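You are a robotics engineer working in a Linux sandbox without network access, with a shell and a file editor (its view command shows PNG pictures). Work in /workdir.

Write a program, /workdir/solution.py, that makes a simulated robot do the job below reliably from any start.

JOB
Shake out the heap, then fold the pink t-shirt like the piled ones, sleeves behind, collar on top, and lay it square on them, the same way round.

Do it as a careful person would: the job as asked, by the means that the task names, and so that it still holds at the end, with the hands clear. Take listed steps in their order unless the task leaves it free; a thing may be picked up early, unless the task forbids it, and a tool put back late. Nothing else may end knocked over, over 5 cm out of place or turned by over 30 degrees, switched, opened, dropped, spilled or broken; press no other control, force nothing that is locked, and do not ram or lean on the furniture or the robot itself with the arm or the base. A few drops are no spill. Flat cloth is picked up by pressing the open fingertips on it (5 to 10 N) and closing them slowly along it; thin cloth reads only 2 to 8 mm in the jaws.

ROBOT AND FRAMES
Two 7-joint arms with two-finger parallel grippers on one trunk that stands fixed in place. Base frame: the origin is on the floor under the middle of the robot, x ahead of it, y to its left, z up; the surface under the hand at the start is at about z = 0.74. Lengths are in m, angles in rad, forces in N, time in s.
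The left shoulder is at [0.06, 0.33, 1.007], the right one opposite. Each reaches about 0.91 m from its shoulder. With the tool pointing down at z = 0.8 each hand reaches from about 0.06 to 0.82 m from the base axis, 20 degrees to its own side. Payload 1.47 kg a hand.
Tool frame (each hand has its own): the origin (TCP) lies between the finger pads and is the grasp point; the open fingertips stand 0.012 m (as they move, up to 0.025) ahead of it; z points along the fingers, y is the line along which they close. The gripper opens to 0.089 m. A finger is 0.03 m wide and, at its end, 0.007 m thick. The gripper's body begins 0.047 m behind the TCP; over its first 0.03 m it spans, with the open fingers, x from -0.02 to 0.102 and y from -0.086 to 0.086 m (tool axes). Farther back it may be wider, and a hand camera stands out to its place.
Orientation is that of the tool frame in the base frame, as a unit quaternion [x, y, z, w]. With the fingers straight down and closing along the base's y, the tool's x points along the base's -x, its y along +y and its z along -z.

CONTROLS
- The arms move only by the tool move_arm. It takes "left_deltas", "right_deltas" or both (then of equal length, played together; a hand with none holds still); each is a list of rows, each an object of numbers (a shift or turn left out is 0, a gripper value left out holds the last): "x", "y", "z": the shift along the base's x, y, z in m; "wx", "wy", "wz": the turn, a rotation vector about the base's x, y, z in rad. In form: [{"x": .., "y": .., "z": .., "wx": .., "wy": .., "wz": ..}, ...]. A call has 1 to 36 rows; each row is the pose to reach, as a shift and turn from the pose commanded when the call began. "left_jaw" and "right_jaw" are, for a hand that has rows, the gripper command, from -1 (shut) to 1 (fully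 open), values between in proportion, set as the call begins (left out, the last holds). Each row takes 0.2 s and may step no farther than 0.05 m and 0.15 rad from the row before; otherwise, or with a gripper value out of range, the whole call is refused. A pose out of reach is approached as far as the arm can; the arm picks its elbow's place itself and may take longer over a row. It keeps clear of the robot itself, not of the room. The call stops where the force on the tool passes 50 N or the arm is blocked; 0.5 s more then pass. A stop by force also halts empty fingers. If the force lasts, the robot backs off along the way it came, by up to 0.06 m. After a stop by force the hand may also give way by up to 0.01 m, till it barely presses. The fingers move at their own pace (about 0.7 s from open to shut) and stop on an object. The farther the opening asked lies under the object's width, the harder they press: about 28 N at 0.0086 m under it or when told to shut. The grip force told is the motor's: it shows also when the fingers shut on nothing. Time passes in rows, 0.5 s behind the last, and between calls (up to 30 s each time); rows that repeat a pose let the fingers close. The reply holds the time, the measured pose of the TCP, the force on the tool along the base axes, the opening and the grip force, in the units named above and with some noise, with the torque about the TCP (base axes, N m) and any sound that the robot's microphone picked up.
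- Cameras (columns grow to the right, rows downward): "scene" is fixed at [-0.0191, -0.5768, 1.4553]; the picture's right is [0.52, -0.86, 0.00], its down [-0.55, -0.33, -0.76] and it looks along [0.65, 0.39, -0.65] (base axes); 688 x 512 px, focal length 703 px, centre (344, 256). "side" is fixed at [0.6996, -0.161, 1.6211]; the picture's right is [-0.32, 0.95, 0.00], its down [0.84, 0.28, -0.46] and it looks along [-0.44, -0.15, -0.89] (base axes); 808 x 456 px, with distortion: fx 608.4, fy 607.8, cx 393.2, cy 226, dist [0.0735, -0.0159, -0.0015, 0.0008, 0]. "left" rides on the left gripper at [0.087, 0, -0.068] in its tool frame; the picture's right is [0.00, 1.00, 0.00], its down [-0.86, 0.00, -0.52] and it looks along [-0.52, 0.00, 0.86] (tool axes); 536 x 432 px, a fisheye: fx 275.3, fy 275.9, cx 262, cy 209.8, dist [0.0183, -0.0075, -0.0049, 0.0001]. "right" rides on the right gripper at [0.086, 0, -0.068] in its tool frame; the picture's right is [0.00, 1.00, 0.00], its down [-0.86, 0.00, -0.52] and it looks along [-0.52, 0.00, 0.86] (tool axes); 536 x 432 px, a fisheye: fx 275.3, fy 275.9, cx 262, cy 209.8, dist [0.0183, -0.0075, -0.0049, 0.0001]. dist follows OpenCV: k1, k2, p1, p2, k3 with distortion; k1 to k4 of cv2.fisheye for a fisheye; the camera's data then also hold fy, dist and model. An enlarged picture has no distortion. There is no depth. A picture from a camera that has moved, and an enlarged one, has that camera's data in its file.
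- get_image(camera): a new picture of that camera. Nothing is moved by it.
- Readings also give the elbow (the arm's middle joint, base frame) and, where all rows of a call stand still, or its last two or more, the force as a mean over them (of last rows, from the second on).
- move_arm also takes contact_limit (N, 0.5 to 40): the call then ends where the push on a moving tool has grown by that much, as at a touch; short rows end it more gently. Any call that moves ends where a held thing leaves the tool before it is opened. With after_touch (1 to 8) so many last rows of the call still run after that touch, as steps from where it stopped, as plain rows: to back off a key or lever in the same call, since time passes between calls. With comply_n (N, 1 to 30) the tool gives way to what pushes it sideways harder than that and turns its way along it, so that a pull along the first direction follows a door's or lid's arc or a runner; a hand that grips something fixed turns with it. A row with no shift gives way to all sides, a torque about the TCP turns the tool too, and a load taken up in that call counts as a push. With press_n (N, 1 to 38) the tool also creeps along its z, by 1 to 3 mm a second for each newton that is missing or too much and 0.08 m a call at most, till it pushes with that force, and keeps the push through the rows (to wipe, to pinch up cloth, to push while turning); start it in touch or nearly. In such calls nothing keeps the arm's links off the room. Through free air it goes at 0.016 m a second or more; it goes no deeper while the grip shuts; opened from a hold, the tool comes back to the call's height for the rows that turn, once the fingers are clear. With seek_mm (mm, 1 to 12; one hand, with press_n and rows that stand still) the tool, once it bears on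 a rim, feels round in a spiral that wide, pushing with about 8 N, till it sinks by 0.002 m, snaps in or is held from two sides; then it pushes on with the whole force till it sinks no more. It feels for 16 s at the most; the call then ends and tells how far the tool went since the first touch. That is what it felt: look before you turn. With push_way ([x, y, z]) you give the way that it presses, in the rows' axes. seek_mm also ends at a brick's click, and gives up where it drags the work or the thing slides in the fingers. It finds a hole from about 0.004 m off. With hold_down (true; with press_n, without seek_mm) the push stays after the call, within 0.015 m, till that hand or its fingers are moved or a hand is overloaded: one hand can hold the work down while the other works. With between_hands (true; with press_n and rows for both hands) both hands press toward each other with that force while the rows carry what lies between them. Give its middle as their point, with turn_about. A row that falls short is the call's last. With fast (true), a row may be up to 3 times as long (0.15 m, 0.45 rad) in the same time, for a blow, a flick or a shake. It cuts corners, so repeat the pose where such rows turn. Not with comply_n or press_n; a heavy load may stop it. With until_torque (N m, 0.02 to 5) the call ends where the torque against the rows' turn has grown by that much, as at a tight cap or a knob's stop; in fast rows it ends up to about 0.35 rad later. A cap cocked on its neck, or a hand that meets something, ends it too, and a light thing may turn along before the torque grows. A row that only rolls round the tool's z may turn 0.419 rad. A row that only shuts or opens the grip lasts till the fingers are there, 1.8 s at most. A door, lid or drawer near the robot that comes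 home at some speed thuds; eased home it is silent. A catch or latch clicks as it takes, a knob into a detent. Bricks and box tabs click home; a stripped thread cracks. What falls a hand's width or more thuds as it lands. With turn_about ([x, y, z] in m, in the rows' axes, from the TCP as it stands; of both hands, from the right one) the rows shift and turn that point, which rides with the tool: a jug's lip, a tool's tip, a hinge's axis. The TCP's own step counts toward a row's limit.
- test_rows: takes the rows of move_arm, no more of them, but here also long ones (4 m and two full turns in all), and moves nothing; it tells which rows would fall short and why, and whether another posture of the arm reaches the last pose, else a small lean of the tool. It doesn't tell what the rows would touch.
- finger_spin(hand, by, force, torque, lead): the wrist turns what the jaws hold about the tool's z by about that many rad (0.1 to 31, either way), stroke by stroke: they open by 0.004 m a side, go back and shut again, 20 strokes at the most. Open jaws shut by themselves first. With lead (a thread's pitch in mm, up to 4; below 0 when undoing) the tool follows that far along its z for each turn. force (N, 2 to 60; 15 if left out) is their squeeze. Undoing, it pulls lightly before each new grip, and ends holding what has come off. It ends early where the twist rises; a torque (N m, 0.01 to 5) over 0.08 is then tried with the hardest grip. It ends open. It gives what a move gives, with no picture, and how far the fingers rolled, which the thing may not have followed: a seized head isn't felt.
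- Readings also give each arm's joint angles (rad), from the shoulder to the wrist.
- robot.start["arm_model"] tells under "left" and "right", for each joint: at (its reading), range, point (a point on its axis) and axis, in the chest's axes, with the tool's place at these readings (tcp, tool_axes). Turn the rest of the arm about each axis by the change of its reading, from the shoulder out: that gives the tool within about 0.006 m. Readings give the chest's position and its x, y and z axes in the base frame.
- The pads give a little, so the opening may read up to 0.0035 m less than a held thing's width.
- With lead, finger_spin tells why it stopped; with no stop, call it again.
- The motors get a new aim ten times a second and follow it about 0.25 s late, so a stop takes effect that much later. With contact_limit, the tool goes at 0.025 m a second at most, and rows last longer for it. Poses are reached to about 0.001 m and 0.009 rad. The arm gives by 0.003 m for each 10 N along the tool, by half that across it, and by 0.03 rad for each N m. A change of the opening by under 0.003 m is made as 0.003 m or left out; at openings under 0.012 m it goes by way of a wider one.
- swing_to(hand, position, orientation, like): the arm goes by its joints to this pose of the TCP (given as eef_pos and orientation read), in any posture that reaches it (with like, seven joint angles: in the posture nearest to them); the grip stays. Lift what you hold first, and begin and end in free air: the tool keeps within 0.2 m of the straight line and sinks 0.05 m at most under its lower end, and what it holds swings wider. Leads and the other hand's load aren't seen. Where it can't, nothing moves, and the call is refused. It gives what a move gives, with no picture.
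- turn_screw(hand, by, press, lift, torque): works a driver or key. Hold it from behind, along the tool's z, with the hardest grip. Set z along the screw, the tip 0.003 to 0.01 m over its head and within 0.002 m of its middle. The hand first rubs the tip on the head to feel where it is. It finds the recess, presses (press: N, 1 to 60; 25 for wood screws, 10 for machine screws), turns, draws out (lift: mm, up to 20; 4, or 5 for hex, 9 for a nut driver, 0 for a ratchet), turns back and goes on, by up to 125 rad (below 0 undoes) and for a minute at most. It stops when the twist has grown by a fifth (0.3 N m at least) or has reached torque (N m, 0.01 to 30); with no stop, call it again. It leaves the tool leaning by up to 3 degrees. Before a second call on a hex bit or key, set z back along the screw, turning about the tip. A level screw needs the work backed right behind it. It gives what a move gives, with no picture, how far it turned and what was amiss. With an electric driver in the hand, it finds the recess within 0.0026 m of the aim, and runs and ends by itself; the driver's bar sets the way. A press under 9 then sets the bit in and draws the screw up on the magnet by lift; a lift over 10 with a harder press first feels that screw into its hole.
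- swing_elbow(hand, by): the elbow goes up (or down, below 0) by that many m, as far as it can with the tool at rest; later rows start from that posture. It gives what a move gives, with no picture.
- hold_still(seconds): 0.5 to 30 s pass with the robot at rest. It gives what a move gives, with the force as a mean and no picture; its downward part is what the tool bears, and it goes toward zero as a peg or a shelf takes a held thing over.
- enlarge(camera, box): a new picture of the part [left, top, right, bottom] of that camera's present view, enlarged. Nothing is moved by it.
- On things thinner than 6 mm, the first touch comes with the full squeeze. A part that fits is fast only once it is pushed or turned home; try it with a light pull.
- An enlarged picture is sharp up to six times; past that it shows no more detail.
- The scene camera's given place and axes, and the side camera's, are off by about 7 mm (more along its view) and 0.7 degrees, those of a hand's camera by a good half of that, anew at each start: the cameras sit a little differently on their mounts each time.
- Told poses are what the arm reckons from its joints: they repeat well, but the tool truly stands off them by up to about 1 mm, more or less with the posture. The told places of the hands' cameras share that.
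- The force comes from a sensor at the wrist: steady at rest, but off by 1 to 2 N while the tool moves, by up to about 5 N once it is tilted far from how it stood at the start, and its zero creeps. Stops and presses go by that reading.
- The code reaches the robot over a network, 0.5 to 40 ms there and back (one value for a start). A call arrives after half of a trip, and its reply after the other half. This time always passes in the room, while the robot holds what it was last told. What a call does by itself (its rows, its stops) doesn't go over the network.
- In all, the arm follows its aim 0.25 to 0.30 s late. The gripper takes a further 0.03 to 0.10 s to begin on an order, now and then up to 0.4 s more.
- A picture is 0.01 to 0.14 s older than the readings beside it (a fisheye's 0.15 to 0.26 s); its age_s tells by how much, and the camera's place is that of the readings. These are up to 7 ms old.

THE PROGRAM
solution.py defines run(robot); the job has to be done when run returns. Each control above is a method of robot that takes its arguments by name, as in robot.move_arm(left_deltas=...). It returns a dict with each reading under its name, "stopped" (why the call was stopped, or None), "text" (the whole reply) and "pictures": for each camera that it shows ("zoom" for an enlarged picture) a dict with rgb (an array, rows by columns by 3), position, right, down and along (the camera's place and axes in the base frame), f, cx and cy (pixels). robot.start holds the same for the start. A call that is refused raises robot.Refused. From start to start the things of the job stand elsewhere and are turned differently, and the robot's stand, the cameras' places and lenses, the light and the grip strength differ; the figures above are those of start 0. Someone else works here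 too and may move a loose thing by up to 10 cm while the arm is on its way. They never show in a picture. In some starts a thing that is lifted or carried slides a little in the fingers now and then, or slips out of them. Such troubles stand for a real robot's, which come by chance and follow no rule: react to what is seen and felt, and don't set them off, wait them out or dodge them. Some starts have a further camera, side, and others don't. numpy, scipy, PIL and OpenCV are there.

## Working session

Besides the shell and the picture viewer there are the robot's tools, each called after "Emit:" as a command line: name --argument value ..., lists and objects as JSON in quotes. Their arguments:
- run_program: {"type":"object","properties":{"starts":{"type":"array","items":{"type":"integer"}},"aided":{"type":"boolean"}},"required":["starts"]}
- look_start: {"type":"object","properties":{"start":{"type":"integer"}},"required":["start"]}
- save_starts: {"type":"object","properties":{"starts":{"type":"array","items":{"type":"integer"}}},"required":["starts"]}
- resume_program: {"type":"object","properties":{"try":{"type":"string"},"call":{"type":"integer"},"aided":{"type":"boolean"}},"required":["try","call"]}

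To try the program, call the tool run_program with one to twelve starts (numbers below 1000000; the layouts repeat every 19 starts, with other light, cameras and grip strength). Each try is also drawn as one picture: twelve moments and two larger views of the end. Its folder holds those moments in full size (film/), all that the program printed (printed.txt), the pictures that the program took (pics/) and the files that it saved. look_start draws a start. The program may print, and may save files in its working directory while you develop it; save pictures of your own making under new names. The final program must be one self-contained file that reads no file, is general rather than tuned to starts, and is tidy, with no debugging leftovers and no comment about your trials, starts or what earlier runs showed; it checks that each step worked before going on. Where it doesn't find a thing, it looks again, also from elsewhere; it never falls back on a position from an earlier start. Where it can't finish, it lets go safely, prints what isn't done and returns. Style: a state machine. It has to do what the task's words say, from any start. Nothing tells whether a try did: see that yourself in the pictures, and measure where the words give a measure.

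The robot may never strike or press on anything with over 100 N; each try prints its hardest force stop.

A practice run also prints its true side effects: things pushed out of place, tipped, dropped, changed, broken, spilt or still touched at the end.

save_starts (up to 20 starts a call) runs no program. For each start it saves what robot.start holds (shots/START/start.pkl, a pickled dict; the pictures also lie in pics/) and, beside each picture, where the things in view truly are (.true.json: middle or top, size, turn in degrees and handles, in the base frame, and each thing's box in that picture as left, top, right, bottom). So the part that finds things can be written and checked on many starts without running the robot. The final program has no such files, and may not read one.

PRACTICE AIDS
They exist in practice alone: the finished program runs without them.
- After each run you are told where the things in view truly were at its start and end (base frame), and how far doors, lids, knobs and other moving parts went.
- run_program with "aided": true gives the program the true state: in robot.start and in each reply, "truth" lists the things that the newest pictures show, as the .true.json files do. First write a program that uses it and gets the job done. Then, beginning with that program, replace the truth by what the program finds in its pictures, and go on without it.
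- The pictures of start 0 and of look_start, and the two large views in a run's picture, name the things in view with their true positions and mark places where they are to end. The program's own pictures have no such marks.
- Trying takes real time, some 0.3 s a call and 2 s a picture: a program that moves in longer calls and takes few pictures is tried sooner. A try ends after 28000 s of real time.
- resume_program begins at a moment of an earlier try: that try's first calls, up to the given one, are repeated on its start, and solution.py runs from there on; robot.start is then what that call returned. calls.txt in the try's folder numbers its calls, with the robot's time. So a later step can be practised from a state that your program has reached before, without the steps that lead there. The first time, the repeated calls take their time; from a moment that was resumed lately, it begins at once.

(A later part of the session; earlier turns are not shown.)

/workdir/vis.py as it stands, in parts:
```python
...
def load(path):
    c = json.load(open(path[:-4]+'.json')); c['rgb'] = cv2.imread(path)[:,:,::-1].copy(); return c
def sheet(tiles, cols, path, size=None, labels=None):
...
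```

```bash
cd /workdir && cat job.py dev.py solution.py
```

```text
from tracks import *
import collections
import enum

# ---------------------------------------------------------------- the job

State = enum.Enum("State", "SURVEY ASSESS DRAW_OUT SHAKE_OUT SPREAD TURN_OVER FOLD_SIDE FETCH_PILE STACK "
                           "CLEAR_PILE RETURN_PILE CHECK DONE")
MOST_VISITS = {State.SURVEY: 4, State.ASSESS: 70, State.RETURN_PILE: 14, State.FOLD_SIDE: 16}
FOLD_STATIONS = np.linspace(-0.27, 0.08, 15)


class Job:
    """Each state's method does one step and returns the next state."""

    def __init__(self, robot):
        self.room = Room()
        self.arms = Arms(robot, self.room)
        self.visits = collections.Counter()
        self.home = None            # where the pile belongs
        self.fetched = False        # whether the pile has been slid away from there
        self.expected = None        # where to look for the shirt first
        self.cloth = None           # the shirt as it was last seen
        self.shaken = False
        self.lays = 0               # two-hand lays since the shirt was last drawn out
        self.shakes = 0
        self.held = None            # the ends of the last shake

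    def run(self):
        state = State.SURVEY
        while state is not State.DONE:
            self.visits[state] += 1
            if self.visits[state] > MOST_VISITS.get(state, 12):
                return self.give_up(state)
            try:
                state = getattr(self, state.name.lower())()
            except Trouble as trouble:
                print(f"{state.name}: {trouble}")
                self.let_go()
                state = State.ASSESS if self.home else State.SURVEY
        print("The pink t-shirt lies folded on the pile.")

    # ------------------------------------------------------------ looking

    def wide_view(self, hand, y, height=0.004):
        """A top view of the table round y from the hand's whole picture."""
        self.arms.travel({hand: pose_at((0.4, y), 0.46, lean=(0.35, 0))}, gap=0, rest=2)
        picture = self.arms.call("get_image", camera=hand)["pictures"][hand]
        return TopView(picture, (0.55, y), np.array([0.45, 0.8]), height, 0.003)

    def close_view(self, point, distance):
        """An enlarged picture from the right hand above the point."""
        x, y = np.clip(point[0] - 0.05, 0.27, 0.66), np.clip(point[1], self.room.right + 0.14, 0.2)
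        station, _ = self.room.settle({"right": pose_at((x, y), distance, lean=(0.25, 0))})
        self.arms.travel(station, rest=2)
        return self.arms.call("enlarge", camera="right", box=[110, 0, 420, 280])["pictures"]["zoom"]

    def find(self, colour, guess, height, distance):
        """The garment of that colour, seen whole from above: at the guess, or wherever a wider look shows it."""
        places = [max(-0.5, self.room.right + 0.25), 0.15]
        for _ in range(5):
            if guess is None:
                view = self.wide_view("right", places[0], height)
                places.reverse()
            else:
                view = TopView(self.close_view(guess, distance), guess, 0.42, height)
            patch = view.patch(getattr(view, colour))
            if patch and patch.whole and guess is not None:
                return patch
            guess = patch and patch.middle
            distance = min(distance + 0.06, 0.5)
        raise Trouble(f"no {colour} shirt is seen whole")

    def find_cloth(self):
        self.cloth = self.find("pink", self.expected, 0.004, 0.44)
        self.expected = self.cloth.middle
        return self.cloth

    def find_pile(self, guess):
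        """Measures the bare pile. Its rounded rim shows a little less than it is."""
        box = self.find("teal", guess, self.room.pile_height - 0.005, 0.34).folded_box()
        if box is None:
            raise Trouble("the pile's print is not seen")
        self.room.pile = Box(box.middle, box.way, box.length + 0.01, box.width + 0.008)
        if not self.fetched:
            self.home = self.room.pile
        return self.room.pile

    def feel_down(self, pose, to):
        """Lowers the right hand from the pose till it touches; returns the pose there."""
        self.arms.move({"right": pose}, step=0.03)
        if not self.arms.move({"right": np.r_[pose[:2], to, pose[3:]]}, step=0.01, contact_limit=4):
            raise Trouble("the hand touched nothing")
        return self.arms.pose("right")

    # ------------------------------------------------------------ planning

    def push_plan(self, cost, leans, reversible=False):
        """The cheapest arc along which the right hand can slide the pile: its track, and the pile at its end."""
        pile = self.room.pile
        ranked = sorted((cost(pile.slid(*arc)) + 0.05 * arc[1] + 0.05 * abs(arc[2]), arc) for arc in ARCS)
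        for price, (side, length, turn) in ranked:
            track = push_way(self.room, pile, (side, length, turn), leans) if price < np.inf else None
            end = pile.slid(side, length, turn)
            if track is not None and not (
                    reversible and push_way(self.room, end, (side + np.pi, length, -turn), LOADED_LEANS) is None):
                return track, end
        raise Trouble("the pile cannot be slid that way")

    def dock_plan(self, strip=None):
        """How to slide the pile to where both hands reach over it; no track if they already do."""
        pile = self.room.pile
        if loading_strain(pile) < 0.83:
            return None, pile

        def cost(box):
            if loading_strain(box) > 0.81 or (strip and box.gap_to(strip) < 0.02):
                return np.inf
            return box.corners()[:, 1].max() + 1.5 * max(loading_strain(box) - 0.77, 0)

        return self.push_plan(cost, BARE_LEANS, True)

    def can_fold_at(self, middle, way, dock):
        return way @ dock.way > -0.3 and Box(middle, way, SHIRT_LENGTH, dock.width).gap_to(dock) > 0.025

    def work_places(self):
        """Where the spread shirt may lie, as (cost, box); places where it can be folded and stacked first."""
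        dock, places = self.dock_plan()[1], []
        for angle, x, y in itertools.product(np.radians(np.arange(-180, 180, 15)), np.arange(0.4, 0.68, 0.02),
                                             np.arange(-0.2, 0.26, 0.02)):
            box = Box((x, y), unit(angle), SHIRT_LENGTH, BODY_WIDTH)
            corners = box.corners()
            if not self.room.on_table(corners, 0.0) or corners[:, 0].min() < 0.24:
                continue
            sleeves = Box(box.at(0.1), box.way, 0.14, SHIRT_SPAN)
            if min(box.gap_to(self.room.pile), sleeves.gap_to(self.room.pile) + 0.02) > 0.035:
                pairs = [[box.at(s, t) for t in (0.135, -0.135)] for s in (-0.2, 0.26)]
                pairs += [[box.at(s, t) for s in (-0.2, 0.18)] for t in (0.08, -0.08)]
                cost = (sum(25 * max(strain(pair) - 0.62, 0) ** 2 for pair in pairs) + 0.3 * (1 - box.way @ dock.way)
                        + sum(0.15 * (not self.room.on_table(corners, margin)) for margin in (0.015, 0.03)))
                places.append((cost + 3 * (not self.can_fold_at(box.middle, box.way, dock)), box))
        return sorted(places, key=lambda place: place[0])

    def lay_plans(self, points, outward, by_hem):
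        """Plans for laying the shirt at a work place: by its hem, or turned over by its shoulders."""
        found, tried = [], collections.Counter()
        for cost, box in self.work_places():
            angle = round(heading(box.way), 2)
            tried[angle] += 1
            if tried[angle] > 3 or (found and cost > found[0][0]) or len(found) == 4:
                continue
            if by_hem:
                plans = self.room.plans(lay_tracks(points, outward, box.at(-0.2), -box.way, False))
                for side in (1, -1) if plans and cost < 3 else ():
                    tracks = tuck_tracks(np.array([box.at(s, side * 0.08) for s in (-0.2, 0.18)]), -side * across(box.way))
                    folds = self.room.plans([track[:8:3] for track in tracks])
                    cost += folds[0][0] if folds else 3
            else:
                plans = self.room.plans(lay_tracks(points, outward, box.at(0.18), box.way, True))
            if plans:
                found = sorted(found + [(cost + plans[0][0], plans[0][1])], key=lambda plan: plan[0])
        return found

    def side_to_fold(self, frame):
        """Which side of the shirt sticks out, 1 for the left, -1 the right or 0; None if one is too narrow."""
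        right, left = self.cloth.sides(frame, FOLD_STATIONS)
        half = self.room.pile.width / 2
        if min(left.min(), -right.max()) < half - 0.025:
            return None
        over = {1: left.max() - half, -1: -right.min() - half}
        side = max(over, key=over.get)
        return side if over[side] > 0.014 else 0

    # ------------------------------------------------------------ states

    def survey(self):
        """Finds the table's edges and the pile, and feels how high that is."""
        room, y = self.room, min(self.arms.pose("right")[1], -0.3)
        for _ in range(3):
            view = self.wide_view("right", y, 0.0)
            edge = view.side_edge()
            if edge and y - 0.65 < edge[0] < y:
                break
            y -= 0.2
        else:
            raise Trouble("the table's right edge is not seen")
        room.right, room.near = edge[0], max(edge[1], 0.18)
        pile, heap = view.patch(view.teal), view.patch(view.pink)
        self.expected = heap and heap.middle
        edge = self.wide_view("left", 0.3, 0.0).side_edge()
        if edge is None or edge[0] < room.right + 0.8:
            raise Trouble("the table's left edge is not seen")
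        room.left = edge[0]
        spot = pile.middle if pile else self.find("teal", None, 0.04, 0.34).middle
        above, _ = room.settle({"right": pose_at(spot, 0.15, bearing("right", spot))})
        self.arms.travel(above, gap=0)
        room.pile_height = self.feel_down(raised(above, -0.06)["right"], TABLE_Z)[2] - TABLE_Z
        self.arms.move(above)
        if self.find_pile(spot).distance(spot) > 0 or room.pile_height < 0.01:
            self.home = None
            raise Trouble("the pile was not under the hand")
        return State.ASSESS

    def assess(self):
        """Looks at the shirt and picks the step that it needs."""
        cloth = self.find_cloth()
        on_pile = np.mean(self.room.pile.distance(cloth.points) == 0)
        if on_pile > 0.6 and self.shaken:
            return State.CHECK
        if on_pile > 0.1 and self.visits[State.DRAW_OUT]:
            return State.CLEAR_PILE
        frame = cloth.front() if self.shaken else None
        if frame:
            side = self.side_to_fold(frame)
            if side == 0:
                return State.FETCH_PILE
            if side and (not cloth.hems() or self.can_fold_at(frame.at(-0.08), frame.way, self.dock_plan()[1])):
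                return State.FOLD_SIDE
        if self.fetched:
            return State.RETURN_PILE
        hems = [frame for seam, frame in cloth.hems() if seam > 0.04]
        if hems and self.shaken and self.lays < 5:
            long = np.ptp(hems[0].local(cloth.points)[0]) > 0.41
            return State.TURN_OVER if long and cloth.star() is None else State.SPREAD
        if self.shakes < 3 and self.visits[State.DRAW_OUT] and self.ends_to_shake() is not None:
            return State.SHAKE_OUT
        return State.DRAW_OUT

    def middle_y(self, half):
        """The y nearest to the robot's middle with half a width of free table on both sides."""
        return min(max(self.room.pile.corners()[:, 1].max() + half, 0), self.room.left - 0.27)

    def draw_out(self):
        """Lifts the heap by one corner, shakes it and draws it out into a line."""
        tips = self.cloth.tips()
        point, inward = self.cloth.inside(tips[(self.visits[State.DRAW_OUT] - 1) // 3 % min(len(tips), 2)])
        end = np.array([max(0.42, self.room.near + 0.2), self.middle_y(0.3) + 0.21])
        plans = [plan for spin in (0, np.pi / 2) for plan in
                 self.room.plans([line_track(point, inward, heading(inward) + spin, 0, end, unit(np.pi / 2), 0.5)])]
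        way = self.arms.take(sorted(plans, key=lambda plan: plan[0]), slack=0.03)
        self.arms.carry(*way[:3])
        self.arms.shake(way[2], 1)
        self.expected, self.lays, self.shakes, self.held = end - [0, 0.21], 0, 0, None
        self.arms.carry(*way[3:-1])
        self.arms.release(way[-1])
        return State.ASSESS

    def ends_to_shake(self):
        """Two corners about as far apart as the sleeves, other than the two that were held last."""
        tips = self.cloth.tips()[:5]
        pairs = [np.array(pair) for pair in itertools.combinations(tips, 2) if norm(pair[0] - pair[1]) > 0.33]
        if self.held is not None:
            pairs = [pair for pair in pairs
                     if np.linalg.norm(pair[:, None] - self.held, axis=2).min(1).max() > 0.1]
        return max(pairs, key=lambda pair: norm(pair[0] - pair[1]), default=None)

    def shake_out(self):
        """Takes both ends, stretches and shakes the shirt between them and lays it down hem first."""
        self.shakes += 1
        points = np.array([self.cloth.inside(tip)[0] for tip in self.ends_to_shake()])
        end = np.array([max(0.66, self.room.near + 0.41), self.middle_y(0.27)])
        line = heading(points[0] - points[1])
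        plans = [plan for spin in (0, np.pi / 2) for plan in self.room.plans(sleeve_tracks(points, line + spin, end))]
        way = self.arms.take(sorted(plans, key=lambda plan: plan[0]), slack=0.02)
        self.expected = end - [0.17, 0]
        self.arms.carry(*way[:2])

        def apart(station, by):
            return {hand: shifted(station[hand], (0, side * by / 2, 0)) for hand, side in zip(HANDS, (1, -1))}

        span = way[1]["left"][1] - way[1]["right"][1]
        self.arms.move(apart(way[1], max(0.5 - span, 0.01)), step=0.005, contact_limit=4)
        more = self.arms.pose("left")[1] - self.arms.pose("right")[1] - span - 0.015
        way, _ = self.room.settle_way([apart(station, more) for station in way[1:]])
        self.arms.carry(way[0])
        self.arms.shake(way[0], 2)
        self.arms.carry(*way[1:-1])
        self.arms.release(way[-1])
        self.shaken, self.held = True, np.array([way[-1][hand][:2] for hand in HANDS])
        return State.ASSESS

    def lay(self, plans, gap):
        self.lays += 1
        way = self.arms.take(plans, gap)
        self.expected = np.mean([way[-4][hand][:2] for hand in HANDS], axis=0)
        self.arms.carry(*way[:3])
        self.arms.shake(way[2], 1)
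        self.arms.carry(*way[3:-1])
        self.arms.release(way[-1])
        self.held = None
        return State.ASSESS

    def spread(self):
        """Takes the hem by its corners and lays the shirt out flat where it can be folded."""
        hem = self.cloth.hems()[0][1]
        points = np.array([hem.at(0.018, side * (hem.width / 2 - 0.018)) for side in (1, -1)])
        return self.lay(self.lay_plans(points, -hem.way, True), 0.035)

    def turn_over(self):
        """Takes a shirt that lies face down by its shoulders and lays it face up."""
        hem = self.cloth.hems()[0][1]
        points = np.array([hem.at(self.cloth.ends(hem, t)[1] - 0.02, t) for t in (0.105, -0.105)])
        return self.lay(self.lay_plans(points, hem.way, False), 0.03)

    def fold_side(self):
        """Folds one side with its sleeve behind the body."""
        frame, half = self.cloth.front(), self.room.pile.width / 2
        side = self.side_to_fold(frame)
        other = -side * self.cloth.sides(frame, FOLD_STATIONS)[(1 - side) // 2]
        if other.max() < half + 0.014:
            slope, offset = np.polyfit(FOLD_STATIONS, -side * other, 1)
            frame = Box(frame.at(0, (offset + side * half) / 2), unit(heading(frame.way) + slope), 0, 0)
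        line = side * (half - FOLD_BULGE)
        first, last = self.cloth.ends(frame, line)
        points = np.array([frame.at(first + 0.018, line), frame.at(last - 0.02, line)])
        way = self.arms.take(self.room.plans(tuck_tracks(points, -side * across(frame.way))))
        self.arms.carry(*way[:3], step=0.035)
        self.arms.carry(*way[3:-2], step=0.025)
        self.arms.release(*way[-2:], gap=0.025)
        return State.ASSESS

    def push(self, track):
        """Slides the pile along the track with the open fingers just above the table."""
        above, _ = self.room.settle({"right": shifted(track[0], (0, 0, 0.12))})
        self.arms.travel(above)
        if not self.arms.can_follow([{"right": shifted(pose, (0, 0, 0.02))} for pose in track]):
            raise Trouble("the arm cannot follow the push")
        touch = self.feel_down(shifted(track[0], (0, 0, 0.06)), TABLE_Z - 0.03)
        if touch[2] > TABLE_Z + 0.005:
            raise Trouble("the fingers met something above the table")
        stations = [{"right": np.r_[pose[:2], touch[2] + 0.006, pose[3:]]} for pose in track]
        self.arms.move(*stations, step=0.012)
        self.arms.move(self.room.settle(raised(stations[-1], 0.13))[0])

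    def fetch_pile(self):
        """Slides the pile into the reach of both hands, if it lies beyond."""
        strip = self.cloth.box(self.cloth.front().way)
        self.find_pile(self.room.pile.middle)
        track, dock = self.dock_plan(strip)
        if track is None:
            return State.STACK
        self.fetched = True
        try:
            self.push(track)
        finally:
            self.find_pile(dock.middle)
        return State.ASSESS

    def stack(self):
        """Folds the strip across as it is lifted, and lays it on the pile."""
        cloth, pile = self.find_cloth(), self.room.pile
        frame = cloth.front()
        if frame is None:
            raise Trouble("the strip has come apart")
        right, left = cloth.sides(frame, FOLD_STATIONS)
        slope, offset = np.polyfit(FOLD_STATIONS, (right + left) / 2, 1)
        frame = Box(frame.at(0, offset), unit(heading(frame.way) + slope), 0, 0)
        fold = frame.local(cloth.outline)[0].max() - pile.length + END_BULGE
        (right,), (left,) = cloth.sides(frame, [fold])
        half = (left - right) / 2 - 0.012
        points = np.array([frame.at(fold, half), frame.at(fold, -half)])
        way = self.arms.take(self.room.plans(stack_tracks(points, frame.way, pile, self.room.pile_height)), 0.04, force=9)
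        self.arms.carry(*way[:2], step=0.035)
        self.expected = pile.middle
        self.arms.carry(*way[2:4], step=0.03, turn=0.1, rest=3)
        self.arms.carry(*way[4:-2], step=0.025)
        self.arms.release(*way[-2:], gap=0.025)
        return State.CHECK

    def find_packet(self):
        return self.find("pink", self.room.pile.middle, self.room.pile_height + 0.006, 0.34)

    def misfit(self, packet):
        """By how much the packet's edges miss the pile's: collar, fold, left, right; above 0 where it sticks out."""
        pile = self.room.pile
        s, t = pile.local(packet.outline)
        return np.array([s.max(), -s.min(), t.max(), -t.min()]) - np.repeat([pile.length, pile.width], 2) / 2

    def check(self):
        """Judges the shirt on the pile."""
        packet = self.find_packet()
        box, misfit = packet.folded_box(), self.misfit(packet)
        return State.RETURN_PILE if self.fetched else State.DONE

    def return_pile(self):
        """Slides the pile back to where it stood."""
        home = self.home
        track, end = self.push_plan(lambda box: norm(box.middle - home.middle) + 0.03 * norm(box.way - home.way), LOADED_LEANS)
        self.push(track)
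        self.room.pile, self.fetched = end, False
        self.expected = end.middle
        return State.CHECK

    def clear_pile(self):
        return State.DONE

    # ------------------------------------------------------------ ending

    def let_go(self):
        """Lowers what the hands hold to just above table or pile, opens them and lifts them clear."""
        arms, floor = self.arms, TABLE_Z + self.room.pile_height + 0.05
        holding = {hand: pose for hand, pose in arms.poses().items() if arms.holds(hand) and pose[2] > floor}
        steps = (lambda: holding and arms.move({hand: np.r_[pose[:2], floor, pose[3:]] for hand, pose in holding.items()}),
                 lambda: arms.stay(HANDS, 3, gaps={hand: max(arms.gap(hand), 0.04) for hand in HANDS}),
                 lambda: arms.move({hand: np.r_[pose[:2], max(pose[2], floor + 0.05), pose[3:]]
                                    for hand, pose in arms.poses().items()}))
        for step in steps:
            try:
                step()
            except Trouble as trouble:
                print(f"While letting go: {trouble}")

    def give_up(self, state):
        self.let_go()
        print(f"Not done: {state.name} failed too often, so the pink t-shirt is not folded neatly on the pile.")


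def run(robot):
    Job(robot).run()
import os,time,sys,json,pickle,traceback,builtins
import job
from job import *
np.set_printoptions(suppress=True,precision=3,linewidth=200)
_log=None
def log(*a):
    global _log
    if _log is None: _log=open('log.txt','a')
    builtins.print(*a,file=_log,flush=True)
job.print=lambda *a: log('!!',*a)
def startno(): return int(os.getcwd().split('start')[-1].split('_')[0])
def truth(s,name='pink'):
    T=s.readings.get('truth',[]); T=T if isinstance(T,list) else T.get('things',[])
    for t in T:
        if name in t['name']: return t
_call=Arms.call; Arms.n=0
def call(s,name,**k):
    t=time.time(); o=_call(s,name,**k); Arms.n+=1
    if name=='move_arm':
        log(f"  [{Arms.n} t={o.get('time')}] "+' | '.join(f"{h[0]}{s.pose(h)[:3]} {np.round(s.pose(h)[3:],1)} F{np.round(s.readings[h+'_force'])} g{s.gap(h)}" for h in HANDS if h+'_deltas' in k),(o.get('stopped') or '')[:90])
        for l in o['text'].split('\n'):
            if not l.startswith(('left_','right_','chest','time','taken','stopped','truth')) and 'joints allow' not in l: log('     >',l[:300])
    elif name=='test_rows' and 'fall short' in o['text']: log(f'  [{Arms.n} test]',o['text'][:300].replace('\n',' '))
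    return o
Arms.call=call
_find=Job.find; Job.k=0; Job.last='start'
def B(b): return b and f'({b.middle[0]:.3f},{b.middle[1]:.3f},{math.degrees(heading(b.way)):.0f},{b.length:.3f}x{b.width:.3f})'
def find(s,colour,guess,height,distance):
    p=_find(s,colour,guess,height,distance); t=truth(s.arms,colour)
    v=TopView(s.arms.readings['pictures']['zoom'],p.middle,0.3 if distance>0.4 else 0.2,height,0.0012 if distance>0.4 else 0.0008); img=v.rgb.copy()
    if t and 'own_corners' in t:
        for q in t['own_corners']+[t['neck']]: cv2.circle(img,tuple(((np.array(q[:2])-v.origin)/v.cell).astype(int)),3,(0,0,255),-1)
    if s.room.pile and distance<0.4: cv2.polylines(img,[((s.room.pile.corners()-v.origin)/v.cell).astype('i4')],True,(255,255,0))
    Job.k+=1; cv2.imwrite(f'top_{Job.k:02d}_{colour}_{Job.last}.jpg',img.transpose(1,0,2)[::-1,::-1,::-1])
    c=dict(s.arms.readings['pictures']['zoom']); pickle.dump((c,p.middle,height,t),open(f'top_{Job.k:02d}.pkl','wb'))
    if colour=='pink':
        f=p.front()
        log(f'LOOK {Job.k} [{Arms.n}] at {p.middle} area {p.area:.3f} hems',[(round(float(a),2),B(h)) for a,h in p.hems()],'front',B(f),f and round(float(p.creased(Box(f.at(-0.11),f.way,0.3,0.15))),2),t and {k:t[k] for k in('lies_open','top_z')})
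        if f: log('   sides',p.sides(f,FOLD_STATIONS[::2]).ravel())
        if distance<0.4: log('   misfit',s.misfit(p),B(p.folded_box()))
    else: log(f'LOOK {Job.k} pile',B(p.folded_box()),t and (t['centre'],t['yaw']+90))
    return p
Job.find=find
def traced(name):
    inner=getattr(Job,name)
    def step(s):
        if name!='assess': Job.last=name
        if name!='assess': log(f'== {name} [{Arms.n}] t={s.arms.readings["time"]}')
        if name in Job.stop_at: return State.DONE
        try: r=inner(s)
        except Trouble as e:
            Job.troubles-=1
            if Job.troubles<0: log('!! STOP',name,e); return State.DONE
            raise
        if name=='survey': log('room',np.array([s.room.near,s.room.right,s.room.left,s.room.pile_height]))
        return r
    setattr(Job,name,step)
Job.stop_at=(); Job.troubles=0
for st in State:
    if st is not State.DONE: traced(st.name.lower())
def guarded(f):
    try: f()
    except Exception: log(traceback.format_exc()); builtins.print('crash')
import sys
sys.path.insert(0,'/workdir')
from dev import *
MOST_VISITS[State.ASSESS]=9
MOST_VISITS[State.DRAW_OUT]=1
def run(robot):
    guarded(Job(robot).run)
```

```bash
cd /workdir; cat tops.py vis.py; ls runs | tail -30; ls runs/022_start80; cat runs/022_start80/log.txt | tail -70
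```

```text
import sys,glob,cv2,numpy as np
from vis import sheet
# tops.py RUN [starts,comma or all] [from:to] [tile]
run=int(sys.argv[1]); st=sys.argv[2] if len(sys.argv)>2 else 'all'; sl=sys.argv[3] if len(sys.argv)>3 else ':'; w=int(sys.argv[4]) if len(sys.argv)>4 else 160
R=[]
for d in sorted(glob.glob('runs/%03d_*'%run),key=lambda d:int(d.split('start')[1].split('_')[0])):
    n=d.split('start')[1]
    if st!='all' and n not in st.split(','): continue
    F=sorted(glob.glob(d+'/top_*pink*.jpg'))
    F=eval('F['+sl+']') if ':' in sl else [f for f in F if any(k in f for k in sl.split(','))]
    R.append([(cv2.imread(f)[:,:,::-1],n+' '+f.split('/')[-1][4:-4].replace('_pink_',' ')) for f in F])
if len(sys.argv)>5: A=[t for r in R for t in r]; c=int(sys.argv[5])
else:
    c=max(map(len,R)); A=[t for r in R for t in r+[(np.zeros((9,9,3),'u1'),'')]*(c-len(r))]
sheet([a for a,_ in A],c,'v/a.jpg',(w,w),[b for _,b in A])
import numpy as np, cv2, json, pickle
def project(cam, P):
    d = np.asarray(P, float) - np.asarray(cam['position'])
    x, y, z = d @ np.asarray(cam['right']), d @ np.asarray(cam['down']), d @ np.asarray(cam['along'])
    fx, fy = cam['f'], cam.get('fy', cam['f'])
    if cam.get('model') == 'fisheye':
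        r = np.hypot(x, y) + 1e-12; th = np.arctan2(r, z); k = cam['dist']; t2 = th*th
        td = th*(1+t2*(k[0]+t2*(k[1]+t2*(k[2]+t2*k[3]))))
        u, v, ok = x/r*td, y/r*td, th < 1.25
    else:
        ok = z > 1e-3; z = np.where(ok, z, 1); u, v = x/z, y/z
        if 'dist' in cam:
            k1,k2,p1,p2,k3 = cam['dist']; r2 = u*u+v*v; ok = ok & (r2 < 1.5)
            s = 1+r2*(k1+r2*(k2+r2*k3))
            u, v = u*s+2*p1*u*v+p2*(r2+2*u*u), v*s+p1*(r2+2*v*v)+2*p2*u*v
    return np.stack([fx*u+cam['cx'], fy*v+cam['cy']], -1), ok
def ortho(cam, x0,x1,y0,y1,res,z=0.74):
    xs = np.arange(x1, x0, -res); ys = np.arange(y1, y0, -res)
    X, Y = np.meshgrid(xs, ys, indexing='ij')
    uv, ok = project(cam, np.stack([X, Y, np.full_like(X, z)], -1))
    uv[~ok] = -10
    return cv2.remap(np.ascontiguousarray(cam['rgb']), uv[...,0].astype('f4'), uv[...,1].astype('f4'), cv2.INTER_CUBIC)
def load(path):
    c = json.load(open(path[:-4]+'.json')); c['rgb'] = cv2.imread(path)[:,:,::-1].copy(); return c
def sheet(tiles, cols, path, size=None, labels=None):
    out=[]
    for i,t in enumerate(tiles):
        t=np.ascontiguousarray(t)
        if size: t=cv2.resize(t,size,interpolation=cv2.INTER_AREA)
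        else: t=t.copy()
        if labels: cv2.putText(t,str(labels[i]),(4,16),0,0.5,(0,0,0),3); cv2.putText(t,str(labels[i]),(4,16),0,0.5,(255,255,0),1)
        out.append(t)
    while len(out)%cols: out.append(out[0]*0)
    cv2.imwrite(path, np.vstack([np.hstack(out[i:i+cols]) for i in range(0,len(out),cols)])[:,:,::-1])
020_start2
020_start3
020_start4
020_start5
020_start6
020_start7
020_start8
020_start9
021_start76
021_start77
021_start78
021_start79
021_start80
021_start81
021_start82
021_start83
021_start84
021_start85
021_start86
021_start87
022_start76
022_start77
022_start78
022_start79
022_start80
022_start81
022_start82
022_start83
022_start85
022_start87
calls.txt
film
film.png
log.txt
pics
printed.txt
solution.py
top_01.pkl
top_01_teal_survey.jpg
top_02.pkl
top_02_pink_survey.jpg
top_03.pkl
top_03_pink_draw_out.jpg
top_04.pkl
top_04_pink_shake_out.jpg
top_05.pkl
top_05_pink_spread.jpg
top_06.pkl
top_06_pink_fold_side.jpg
top_07.pkl
top_07_pink_fold_side.jpg
top_08.pkl
top_08_teal_fetch_pile.jpg
top_09.pkl
top_09_teal_fetch_pile.jpg
top_10.pkl
top_10_pink_fetch_pile.jpg
top_11.pkl
top_11_teal_fetch_pile.jpg
top_12.pkl
top_12_pink_stack.jpg
top_13.pkl
top_13_pink_check.jpg
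top_14.pkl
top_14_pink_check.jpg
LOOK 5 [50] at [0.525 0.049] area 0.138 hems [(0.12, '(0.520,-0.169,90,0.000x0.285)')] front (0.523,0.127,92,0.000x0.000) 0.0 {'lies_open': 0.91, 'top_z': 0.772}
   sides [-0.14  -0.151 -0.151 -0.153 -0.156 -0.205 -0.215 -0.155  0.153  0.158  0.161  0.162  0.164  0.172  0.193  0.187]
== fold_side [50] t=97.5
  [51 t=101.2] l[0.601 0.23  0.833] [ 0.   0.  -1.5] F[0. 0. 0.] g0.0347 | r[ 0.613 -0.147  0.835] [0.  0.  1.6] F[ 0.  0. -0.] g0.0353 
  [53 t=103.2] l[0.601 0.23  0.753] [-0.   0.  -1.5] F[-0. -0. -0.] g0.0347 | r[ 0.611 -0.15   0.751] [0.  0.  1.6] F[ 0.  0. -0.] g0.0353 
  [54 t=104.7] l[0.602 0.231 0.742] [ 0.   0.  -1.5] F[-2.  0.  6.] g0.0353 | r[ 0.613 -0.15   0.742] [0.  0.  1.6] F[-2. -0.  7.] g0.0356 
  [55 t=110.2] l[0.603 0.23  0.743] [ 0.   0.  -1.5] F[0. 0. 7.] g0.0036 | r[ 0.614 -0.149  0.742] [0.  0.  1.6] F[-1. -0.  8.] g0.0032 
  [56 t=113.0] l[0.48  0.227 0.9  ] [-0.  -0.  -1.5] F[ 0. -0. -0.] g0.0036 | r[ 0.491 -0.154  0.9  ] [-0.  -0.   1.6] F[ 0.  0. -0.] g0.0032 
  [57 t=115.5] l[0.617 0.231 0.753] [-0.4 -0.  -1.5] F[-0.  0.  0.] g0.0032 | r[ 0.628 -0.149  0.751] [-0.3 -0.   1.6] F[1. 0. 0.] g0.0032 
  [58 t=116.9] l[0.617 0.231 0.753] [-0.4 -0.  -1.5] F[0. 0. 0.] g0.0252 | r[ 0.628 -0.149  0.751] [-0.3 -0.   1.6] F[ 1. -0. -0.] g0.0252 
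  [59 t=118.6] l[0.636 0.231 0.839] [-0.4 -0.  -1.5] F[-0.  0.  0.] g0.0252 | r[ 0.646 -0.149  0.84 ] [-0.3 -0.   1.6] F[ 0.  0. -0.] g0.0252 
  [60 t=121.7] l[0.36  0.4   1.051] [ 0. -0.  0.] F[ 0.  0. -0.] g0.0252 | r[0.475 0.049 1.179] [ 0.2 -0.  -0. ] F[ 0.  0. -0.] g0.0887 
LOOK 6 [61] at [0.505 0.046] area 0.107 hems [] front (0.545,0.132,94,0.000x0.000) 0.0 {'lies_open': 0.71, 'top_z': 0.769}
   sides [-0.077 -0.078 -0.076 -0.075 -0.072 -0.082 -0.087 -0.093  0.171  0.169  0.169  0.167  0.165  0.18   0.202  0.189]
== fold_side [61] t=121.7
  [62 t=125.0] l[0.456 0.23  0.833] [ 0.   0.  -1.5] F[ 0.  0. -0.] g0.0353 | r[ 0.466 -0.147  0.834] [-0.   0.   1.6] F[ 0.  0. -0.] g0.0347 
  [64 t=126.1] l[0.456 0.23  0.753] [-0.  -0.  -1.5] F[-1.  0. -0.] g0.0353 | r[ 0.466 -0.148  0.752] [-0.  -0.   1.6] F[ 0.  1. -0.] g0.0347 
  [65 t=128.3] l[0.458 0.229 0.742] [ 0.  -0.  -1.5] F[0. 1. 7.] g0.0347 | r[ 0.467 -0.147  0.742] [ 0.  -0.   1.6] F[-2. -1.  8.] g0.0353 
  [66 t=133.8] l[0.458 0.229 0.742] [-0.  -0.  -1.5] F[1. 0. 6.] g0.0059 | r[ 0.468 -0.146  0.742] [0.  0.  1.6] F[-0.  1.  7.] g0.004 
  [67 t=135.9] l[0.573 0.234 0.902] [-0.   0.  -1.6] F[-0. -0. -1.] g0.0036 | r[ 0.583 -0.146  0.9  ] [-0.  -0.   1.6] F[ 0.  0. -0.] g0.004 
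  [68 t=138.4] l[0.44  0.228 0.752] [ 0.4  0.  -1.5] F[ 0. -0.  0.] g0.0036 | r[ 0.45  -0.149  0.752] [0.4 0.  1.6] F[-0.  0. -0.] g0.004 
  [69 t=139.5] l[0.44  0.229 0.752] [ 0.4  0.  -1.5] F[ 0.  0. -0.] g0.0256 | r[ 0.45  -0.148  0.752] [0.4 0.  1.6] F[-0.  0. -0.] g0.0248 
  [70 t=140.7] l[0.42  0.229 0.84 ] [ 0.4  0.  -1.5] F[-0.  0. -0.] g0.0256 | r[ 0.432 -0.149  0.84 ] [0.4 0.  1.6] F[-1.  0. -0.] g0.0248 
  [71 t=143.2] l[0.361 0.399 1.05 ] [ 0. -0.  0.] F[-0.  0. -0.] g0.0256 | r[0.454 0.046 1.18 ] [0.2 0.  0. ] F[-0.  0. -0.] g0.0887 
LOOK 7 [72] at [0.526 0.042] area 0.079 hems [] front (0.525,0.133,91,0.000x0.000) 0.0 {'lies_open': 0.53, 'top_z': 0.77}
   sides [-0.09  -0.09  -0.09  -0.089 -0.089 -0.09  -0.09  -0.088  0.094  0.093  0.093  0.092  0.093  0.09   0.093  0.095]
== fetch_pile [72] t=143.2
  [73 t=145.4] l[0.36  0.401 1.05 ] [-0.  0.  0.] F[ 0. -0.  0.] g0.0256 | r[ 0.56  -0.308  1.08 ] [ 0.3  0.  -0. ] F[-0.  0. -0.] g0.0887 
LOOK 8 pile (0.610,-0.307,2,0.215x0.178) ([0.61, -0.306, 0.771], 1.0)
  [75 t=148.1] l[0.36 0.4  1.05] [ 0.  0. -0.] F[-0.  0. -0.] g0.0256 | r[ 0.76  -0.302  0.862] [ 0.1 -0.   0. ] F[-0.  0. -0.] g0.0887 
  [77 t=150.0] r[ 0.76  -0.303  0.798] [-0. -0.  0.] F[ 0.  0. -0.] g0.0887 
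  [78 t=153.8] r[ 0.76  -0.302  0.727] [-0.  0.  0.] F[1. 0. 0.] g0.0887 stopped in row 9 (right hand): the force on the tool changed by as much as was asked; the 
  [79 t=156.9] r[ 0.647 -0.281  0.732] [0.  0.  0.3] F[ 0.  0. -0.] g0.0887 
  [80 t=158.1] r[ 0.648 -0.28   0.863] [0.  0.  0.3] F[ 0.  0. -1.] g0.0887 
  [81 t=159.8] l[0.36 0.4  1.05] [-0.  0.  0.] F[-0.  0. -0.] g0.0256 | r[ 0.462 -0.324  1.081] [ 0.3 -0.   0. ] F[-0.  0. -0.] g0.0887 
LOOK 9 pile (0.515,-0.331,19,0.216x0.179) ([0.515, -0.329, 0.771], 18.0)
  [83 t=162.1] l[0.36 0.4  1.05] [-0.  0.  0.] F[-0.  0. -0.] g0.0256 | r[0.476 0.043 1.18 ] [ 0.2  0.  -0. ] F[-0.  0. -1.] g0.0887 
LOOK 10 [84] at [0.526 0.042] area 0.079 hems [] front (0.525,0.133,92,0.000x0.000) 0.0 {'lies_open': 0.53, 'top_z': 0.77}
   sides [-0.09  -0.09  -0.089 -0.09  -0.09  -0.091 -0.091 -0.089  0.096  0.093  0.093  0.093  0.093  0.091  0.092  0.094]
== fetch_pile [84] t=162.1
  [85 t=164.3] l[0.36 0.4  1.05] [ 0. -0.  0.] F[ 0.  0. -0.] g0.0256 | r[ 0.465 -0.332  1.08 ] [ 0.3  0.  -0. ] F[ 0.  0. -0.] g0.0887 
LOOK 11 pile (0.516,-0.331,19,0.216x0.179) ([0.515, -0.329, 0.771], 18.0)
== stack [86] t=164.3
  [87 t=166.5] l[0.36  0.401 1.05 ] [-0.  0. -0.] F[-1.  0. -0.] g0.0256 | r[0.476 0.042 1.181] [0.2 0.  0. ] F[ 0.  0. -0.] g0.0887 
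LOOK 12 [88] at [0.527 0.043] area 0.079 hems [] front (0.526,0.134,91,0.000x0.000) 0.0 {'lies_open': 0.53, 'top_z': 0.77}
   sides [-0.091 -0.091 -0.091 -0.09  -0.09  -0.091 -0.091 -0.089  0.095  0.094  0.092  0.093  0.093  0.09   0.092  0.096]
  [89 t=168.6] l[0.446 0.046 0.833] [0.4 0.  0. ] F[ 0. -0.  0.] g0.0403 | r[0.607 0.053 0.837] [-0.1  0.   0. ] F[-0.  1.  2.] g0.04 
  [91 t=169.9] l[0.447 0.047 0.752] [0.4 0.  0. ] F[-0.  0. -0.] g0.0403 | r[0.607 0.047 0.748] [-0.1 -0.   0. ] F[ 0.  0. -0.] g0.04 
  [92 t=172.0] l[0.452 0.046 0.746] [0.4 0.  0. ] F[-2.  2. 10.] g0.038 | r[0.607 0.048 0.742] [-0.1 -0.   0. ] F[-1. -1.  9.] g0.0409 
  [93 t=177.5] l[0.452 0.046 0.746] [ 0.4 -0.   0. ] F[-1.  2. 10.] g0.0049 | r[0.608 0.049 0.743] [-0.1 -0.   0. ] F[1. 0. 8.] g0.0065 
  [94 t=180.0] l[0.445 0.049 1.02 ] [ 0.3 -0.1  0. ] F[ 0.  0. -0.] g0.0049 | r[0.605 0.049 1.018] [-0.1  0.3  0. ] F[-1.  1.  0.] g0.0049 
  [95 t=184.3] l[ 0.62  -0.21   1.025] [ 0.3 -0.4 -1.2] F[ 1.  0. -0.] g0.004 | r[ 0.672 -0.362  1.025] [ 0.   0.1 -1.2] F[-0.  1. -1.] g0.0049 
  [96 t=187.9] l[ 0.389 -0.289  0.8  ] [ 0.3 -0.  -1.2] F[0. 1. 1.] g0.004 | r[ 0.44  -0.441  0.799] [ 0.3  0.4 -1.2] F[-2.  2.  0.] g0.0043 
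  [97 t=188.8] l[ 0.388 -0.289  0.799] [ 0.3 -0.  -1.2] F[-0.  0. -0.] g0.0248 | r[ 0.44  -0.441  0.799] [ 0.3  0.4 -1.2] F[-2.  1.  0.] g0.0245 
  [98 t=189.8] l[ 0.369 -0.295  0.881] [ 0.4  0.  -1.2] F[0. 1. 1.] g0.0248 | r[ 0.421 -0.448  0.88 ] [ 0.4  0.4 -1.2] F[-2.  2.  0.] g0.0245 
== check [98] t=189.8
  [99 t=192.6] l[0.36 0.4  1.05] [-0.  0.  0.] F[-0.  0. -0.] g0.0248 | r[ 0.466 -0.331  1.08 ] [ 0.2 -0.  -0. ] F[-0.  1. -0.] g0.0887 
LOOK 13 [100] at [ 0.503 -0.333] area 0.046 hems [] front None None {'lies_open': 0.3, 'top_z': 0.819}
   misfit [-0.01   0.016  0.027  0.019] (0.502,-0.329,107,0.233x0.230)
== return_pile [100] t=192.6
  [101 t=194.0] l[0.36 0.4  1.05] [ 0. -0. -0.] F[-0.  0. -1.] g0.0248 | r[ 0.373 -0.378  0.86 ] [0.3 0.1 0.3] F[-1.  0. -0.] g0.0887 
  [103 t=195.1] r[ 0.373 -0.379  0.8  ] [0.3 0.1 0.3] F[-1.  1.  0.] g0.0887 
  [104 t=198.7] r[ 0.375 -0.38   0.732] [0.3 0.1 0.3] F[-5.  2. 10.] g0.0896 stopped in row 8 (right hand): the force on the tool changed by as much as was asked; the 
  [105 t=201.9] r[ 0.472 -0.331  0.737] [0.3 0.1 0.2] F[-1.  0.  0.] g0.0887 
  [106 t=203.0] r[ 0.472 -0.333  0.869] [0.3 0.1 0.2] F[-1.  0. -0.] g0.0887 
== check [106] t=203.0
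  [107 t=204.6] l[0.36 0.4  1.05] [ 0.  0. -0.] F[-0. -0. -0.] g0.0248 | r[ 0.562 -0.305  1.079] [ 0.3  0.  -0. ] F[-0.  0. -0.] g0.0887 
LOOK 14 [108] at [ 0.592 -0.306] area 0.046 hems [] front None None {'lies_open': 0.3, 'top_z': 0.819}
   misfit [-0.016  0.025  0.033  0.014] (0.591,-0.302,104,0.234x0.229)
!! The pink t-shirt lies folded on the pile.
```

```bash
cd /workdir && python -c "
import cv2,glob
from vis import sheet
F=[]
for s in (79,80,83,85):
    L=sorted(glob.glob(f'runs/022_start{s}/top_*pink*.jpg'))
    st=[f for f in L if 'stack' in f][0]; ch=[f for f in L if 'check' in f][0]
    F+= [st,ch]
sheet([cv2.imread(f)[:,:,::-1] for f in F[0::2]+F[1::2]],4,'v/a.jpg',(400,400))
"; ls runs/022_start80/film; cat runs/022_start80/printed.txt; ls runs/022_start80/pics | tail -5
```

```text
00_0s.png
01_12s.png
02_32s.png
03_44s.png
04_56s.png
05_72s.png
06_101s.png
07_117s.png
08_134s.png
09_154s.png
10_184s.png
11_205s.png
109_zoom.png
123_zoom.json
123_zoom.png
132_zoom.json
132_zoom.png
```

View /workdir/v/a.jpg

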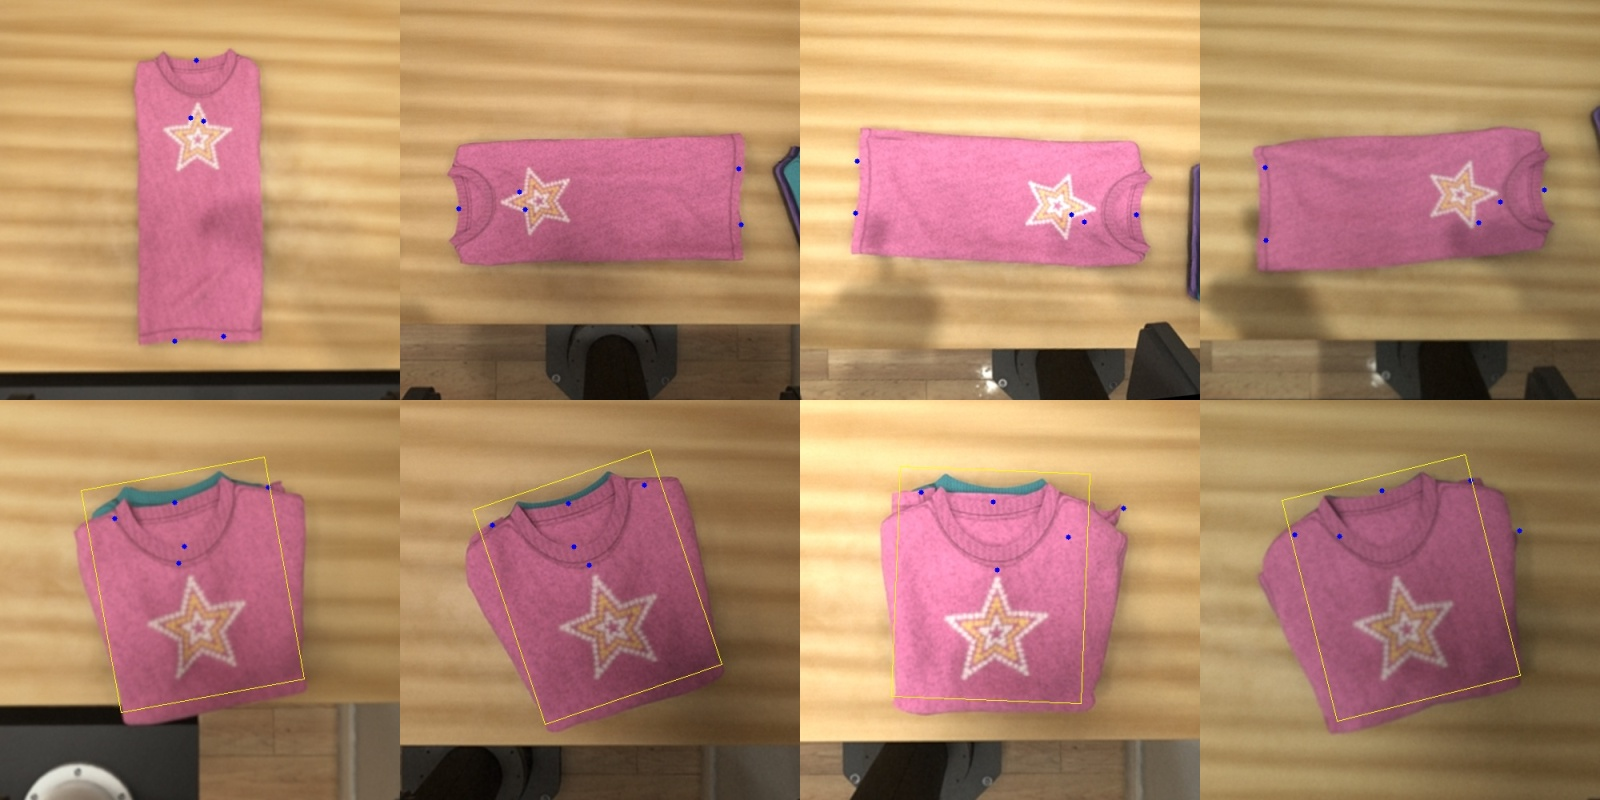

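```bash
cd /workdir && python -c "
import pickle,glob
for s in (79,80,83,85):
    L=sorted(glob.glob(f'runs/022_start{s}/top_*pink*.jpg'))
    for f in ([f for f in L if 'stack' in f][0],[f for f in L if 'check' in f][0]):
        c,m,h,t=pickle.load(open(f.split('_pink')[0]+'.pkl','rb'))
        print(s,h,c['position'],t)
"; python - <<'E'
import json,glob
f=sorted(glob.glob('/workdir/shots/0/pics/*scene.true.json'))
print(open(f[0]).read()[:2500])
E
```

```text
79 0.004 [ 0.4563 -0.0073  1.2921] {'name': 'pink t-shirt', 'centre': [0.462, -0.002, 0.748], 'corners': [[0.232, 0.086, 0.747], [0.237, -0.095, 0.742], [0.648, -0.085, 0.747], [0.648, 0.085, 0.753]], 'top_z': 0.77, 'own_corners': [[0.233, 0.033, 0.742], [0.24, -0.041, 0.741], [0.567, 0.009, 0.741], [0.563, -0.011, 0.755]], 'lies_open': 0.53, 'neck': [0.654, 0.0, 0.742]}
79 0.04690044981512597 [ 0.3325 -0.458   1.1921] {'name': 'pink t-shirt', 'centre': [0.301, -0.46, 0.793], 'corners': [[0.185, -0.389, 0.788], [0.218, -0.566, 0.799], [0.424, -0.545, 0.79], [0.375, -0.339, 0.789]], 'top_z': 0.819, 'own_corners': [[0.388, -0.379, 0.789], [0.419, -0.533, 0.797], [0.36, -0.449, 0.791], [0.343, -0.443, 0.792]], 'lies_open': 0.29, 'neck': [0.404, -0.439, 0.784]}
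80 0.004 [0.5382 0.0432 1.2927] {'name': 'pink t-shirt', 'centre': [0.524, 0.061, 0.749], 'corners': [[0.431, 0.247, 0.754], [0.436, -0.167, 0.748], [0.624, -0.166, 0.742], [0.605, 0.249, 0.744]], 'top_z': 0.77, 'own_corners': [[0.49, -0.169, 0.742], [0.574, -0.165, 0.742], [0.513, 0.155, 0.741], [0.539, 0.163, 0.754]], 'lies_open': 0.53, 'neck': [0.514, 0.255, 0.742]}
80 0.0464000499779098 [ 0.5287 -0.33    1.1919] {'name': 'pink t-shirt', 'centre': [0.498, -0.332, 0.795], 'corners': [[0.376, -0.28, 0.8], [0.43, -0.451, 0.795], [0.618, -0.405, 0.808], [0.559, -0.199, 0.781]], 'top_z': 0.819, 'own_corners': [[0.578, -0.225, 0.792], [0.618, -0.377, 0.793], [0.538, -0.322, 0.787], [0.556, -0.307, 0.792]], 'lies_open': 0.3, 'neck': [0.599, -0.301, 0.785]}
83 0.004 [0.5042 0.15   1.2992] {'name': 'pink t-shirt', 'centre': [0.508, 0.156, 0.748], 'corners': [[0.42, -0.038, 0.754], [0.592, -0.027, 0.749], [0.615, 0.376, 0.751], [0.432, 0.389, 0.753]], 'top_z': 0.769, 'own_corners': [[0.568, 0.38, 0.742], [0.49, 0.383, 0.742], [0.488, 0.059, 0.741], [0.477, 0.04, 0.752]], 'lies_open': 0.53, 'neck': [0.488, -0.038, 0.742]}
83 0.046100249895543725 [ 0.4681 -0.2022  1.1912] {'name': 'pink t-shirt', 'centre': [0.441, -0.214, 0.789], 'corners': [[0.347, -0.105, 0.801], [0.338, -0.294, 0.794], [0.541, -0.334, 0.763], [0.548, -0.103, 0.789]], 'top_z': 0.814, 'own_corners': [[0.551, -0.133, 0.793], [0.535, -0.335, 0.754], [0.506, -0.28, 0.787], [0.473, -0.209, 0.786]], 'lies_open': 0.32, 'neck': [0.541, -0.205, 0.789]}
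85 0.004 [0.4982 0.1247 1.2949] {'name': 'pink t-shirt', 'centre': [0.498, 0.113, 0.749], 'corners': [[0.391, 0.34, 0.742], [0.423, -0.078, 0.75], [0.596, -0.073, 0.754], [0.576, 0.341, 0.742]], 'top_z': 0.767, 'own_corners': [[0.543, 0.339, 0.742], [0.433, 0.338, 0.743], [0.46, 0.018, 0.741], [0.491, -0.014, 0.758]], 'lies_open': 0.54, 'neck': [0.509, -0.08, 0.742]}
85 0.046300500252627545 [ 0.5644 -0.2601  1.1921] {'name': 'pink t-shirt', 'centre': [0.541, -0.262, 0.792], 'corners': [[0.418, -0.195, 0.801], [0.464, -0.38, 0.796], [0.665, -0.344, 0.785], [0.596, -0.133, 0.792]], 'top_z': 0.816, 'own_corners': [[0.607, -0.153, 0.784], [0.662, -0.329, 0.801], [0.611, -0.378, 0.787], [0.606, -0.198, 0.79]], 'lies_open': 0.34, 'neck': [0.651, -0.24, 0.786]}
{"time_s": 0.0, "things": [{"name": "pink t-shirt", "centre": [0.555, -0.416, 0.766], "corners": [[0.447, -0.371, 0.745], [0.485, -0.489, 0.771], [0.645, -0.516, 0.747], [0.599, -0.311, 0.748]], "top_z": 0.813, "own_corners": [[0.572, -0.425, 0.741], [0.543, -0.364, 0.741], [0.525, -0.326, 0.745], [0.614, -0.496, 0.741]], "lies_open": 0.23, "neck": [0.565, -0.302, 0.741], "box": [369, 319, 579, 452]}, {"name": "folded teal t-shirt", "centre": [0.441, -0.633, 0.771], "size": [0.189, 0.229, 0.021], "yaw": -89.0, "tilt": 0, "foot_top_z": [0.761, 0.782], "box": [540, 430, 688, 512]}, {"name": "folded purple t-shirt", "centre": [0.448, -0.632, 0.75], "size": [0.189, 0.229, 0.021], "yaw": -90.0, "tilt": 0, "foot_top_z": [0.738, 0.762], "box": [537, 442, 564, 512]}]}
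```

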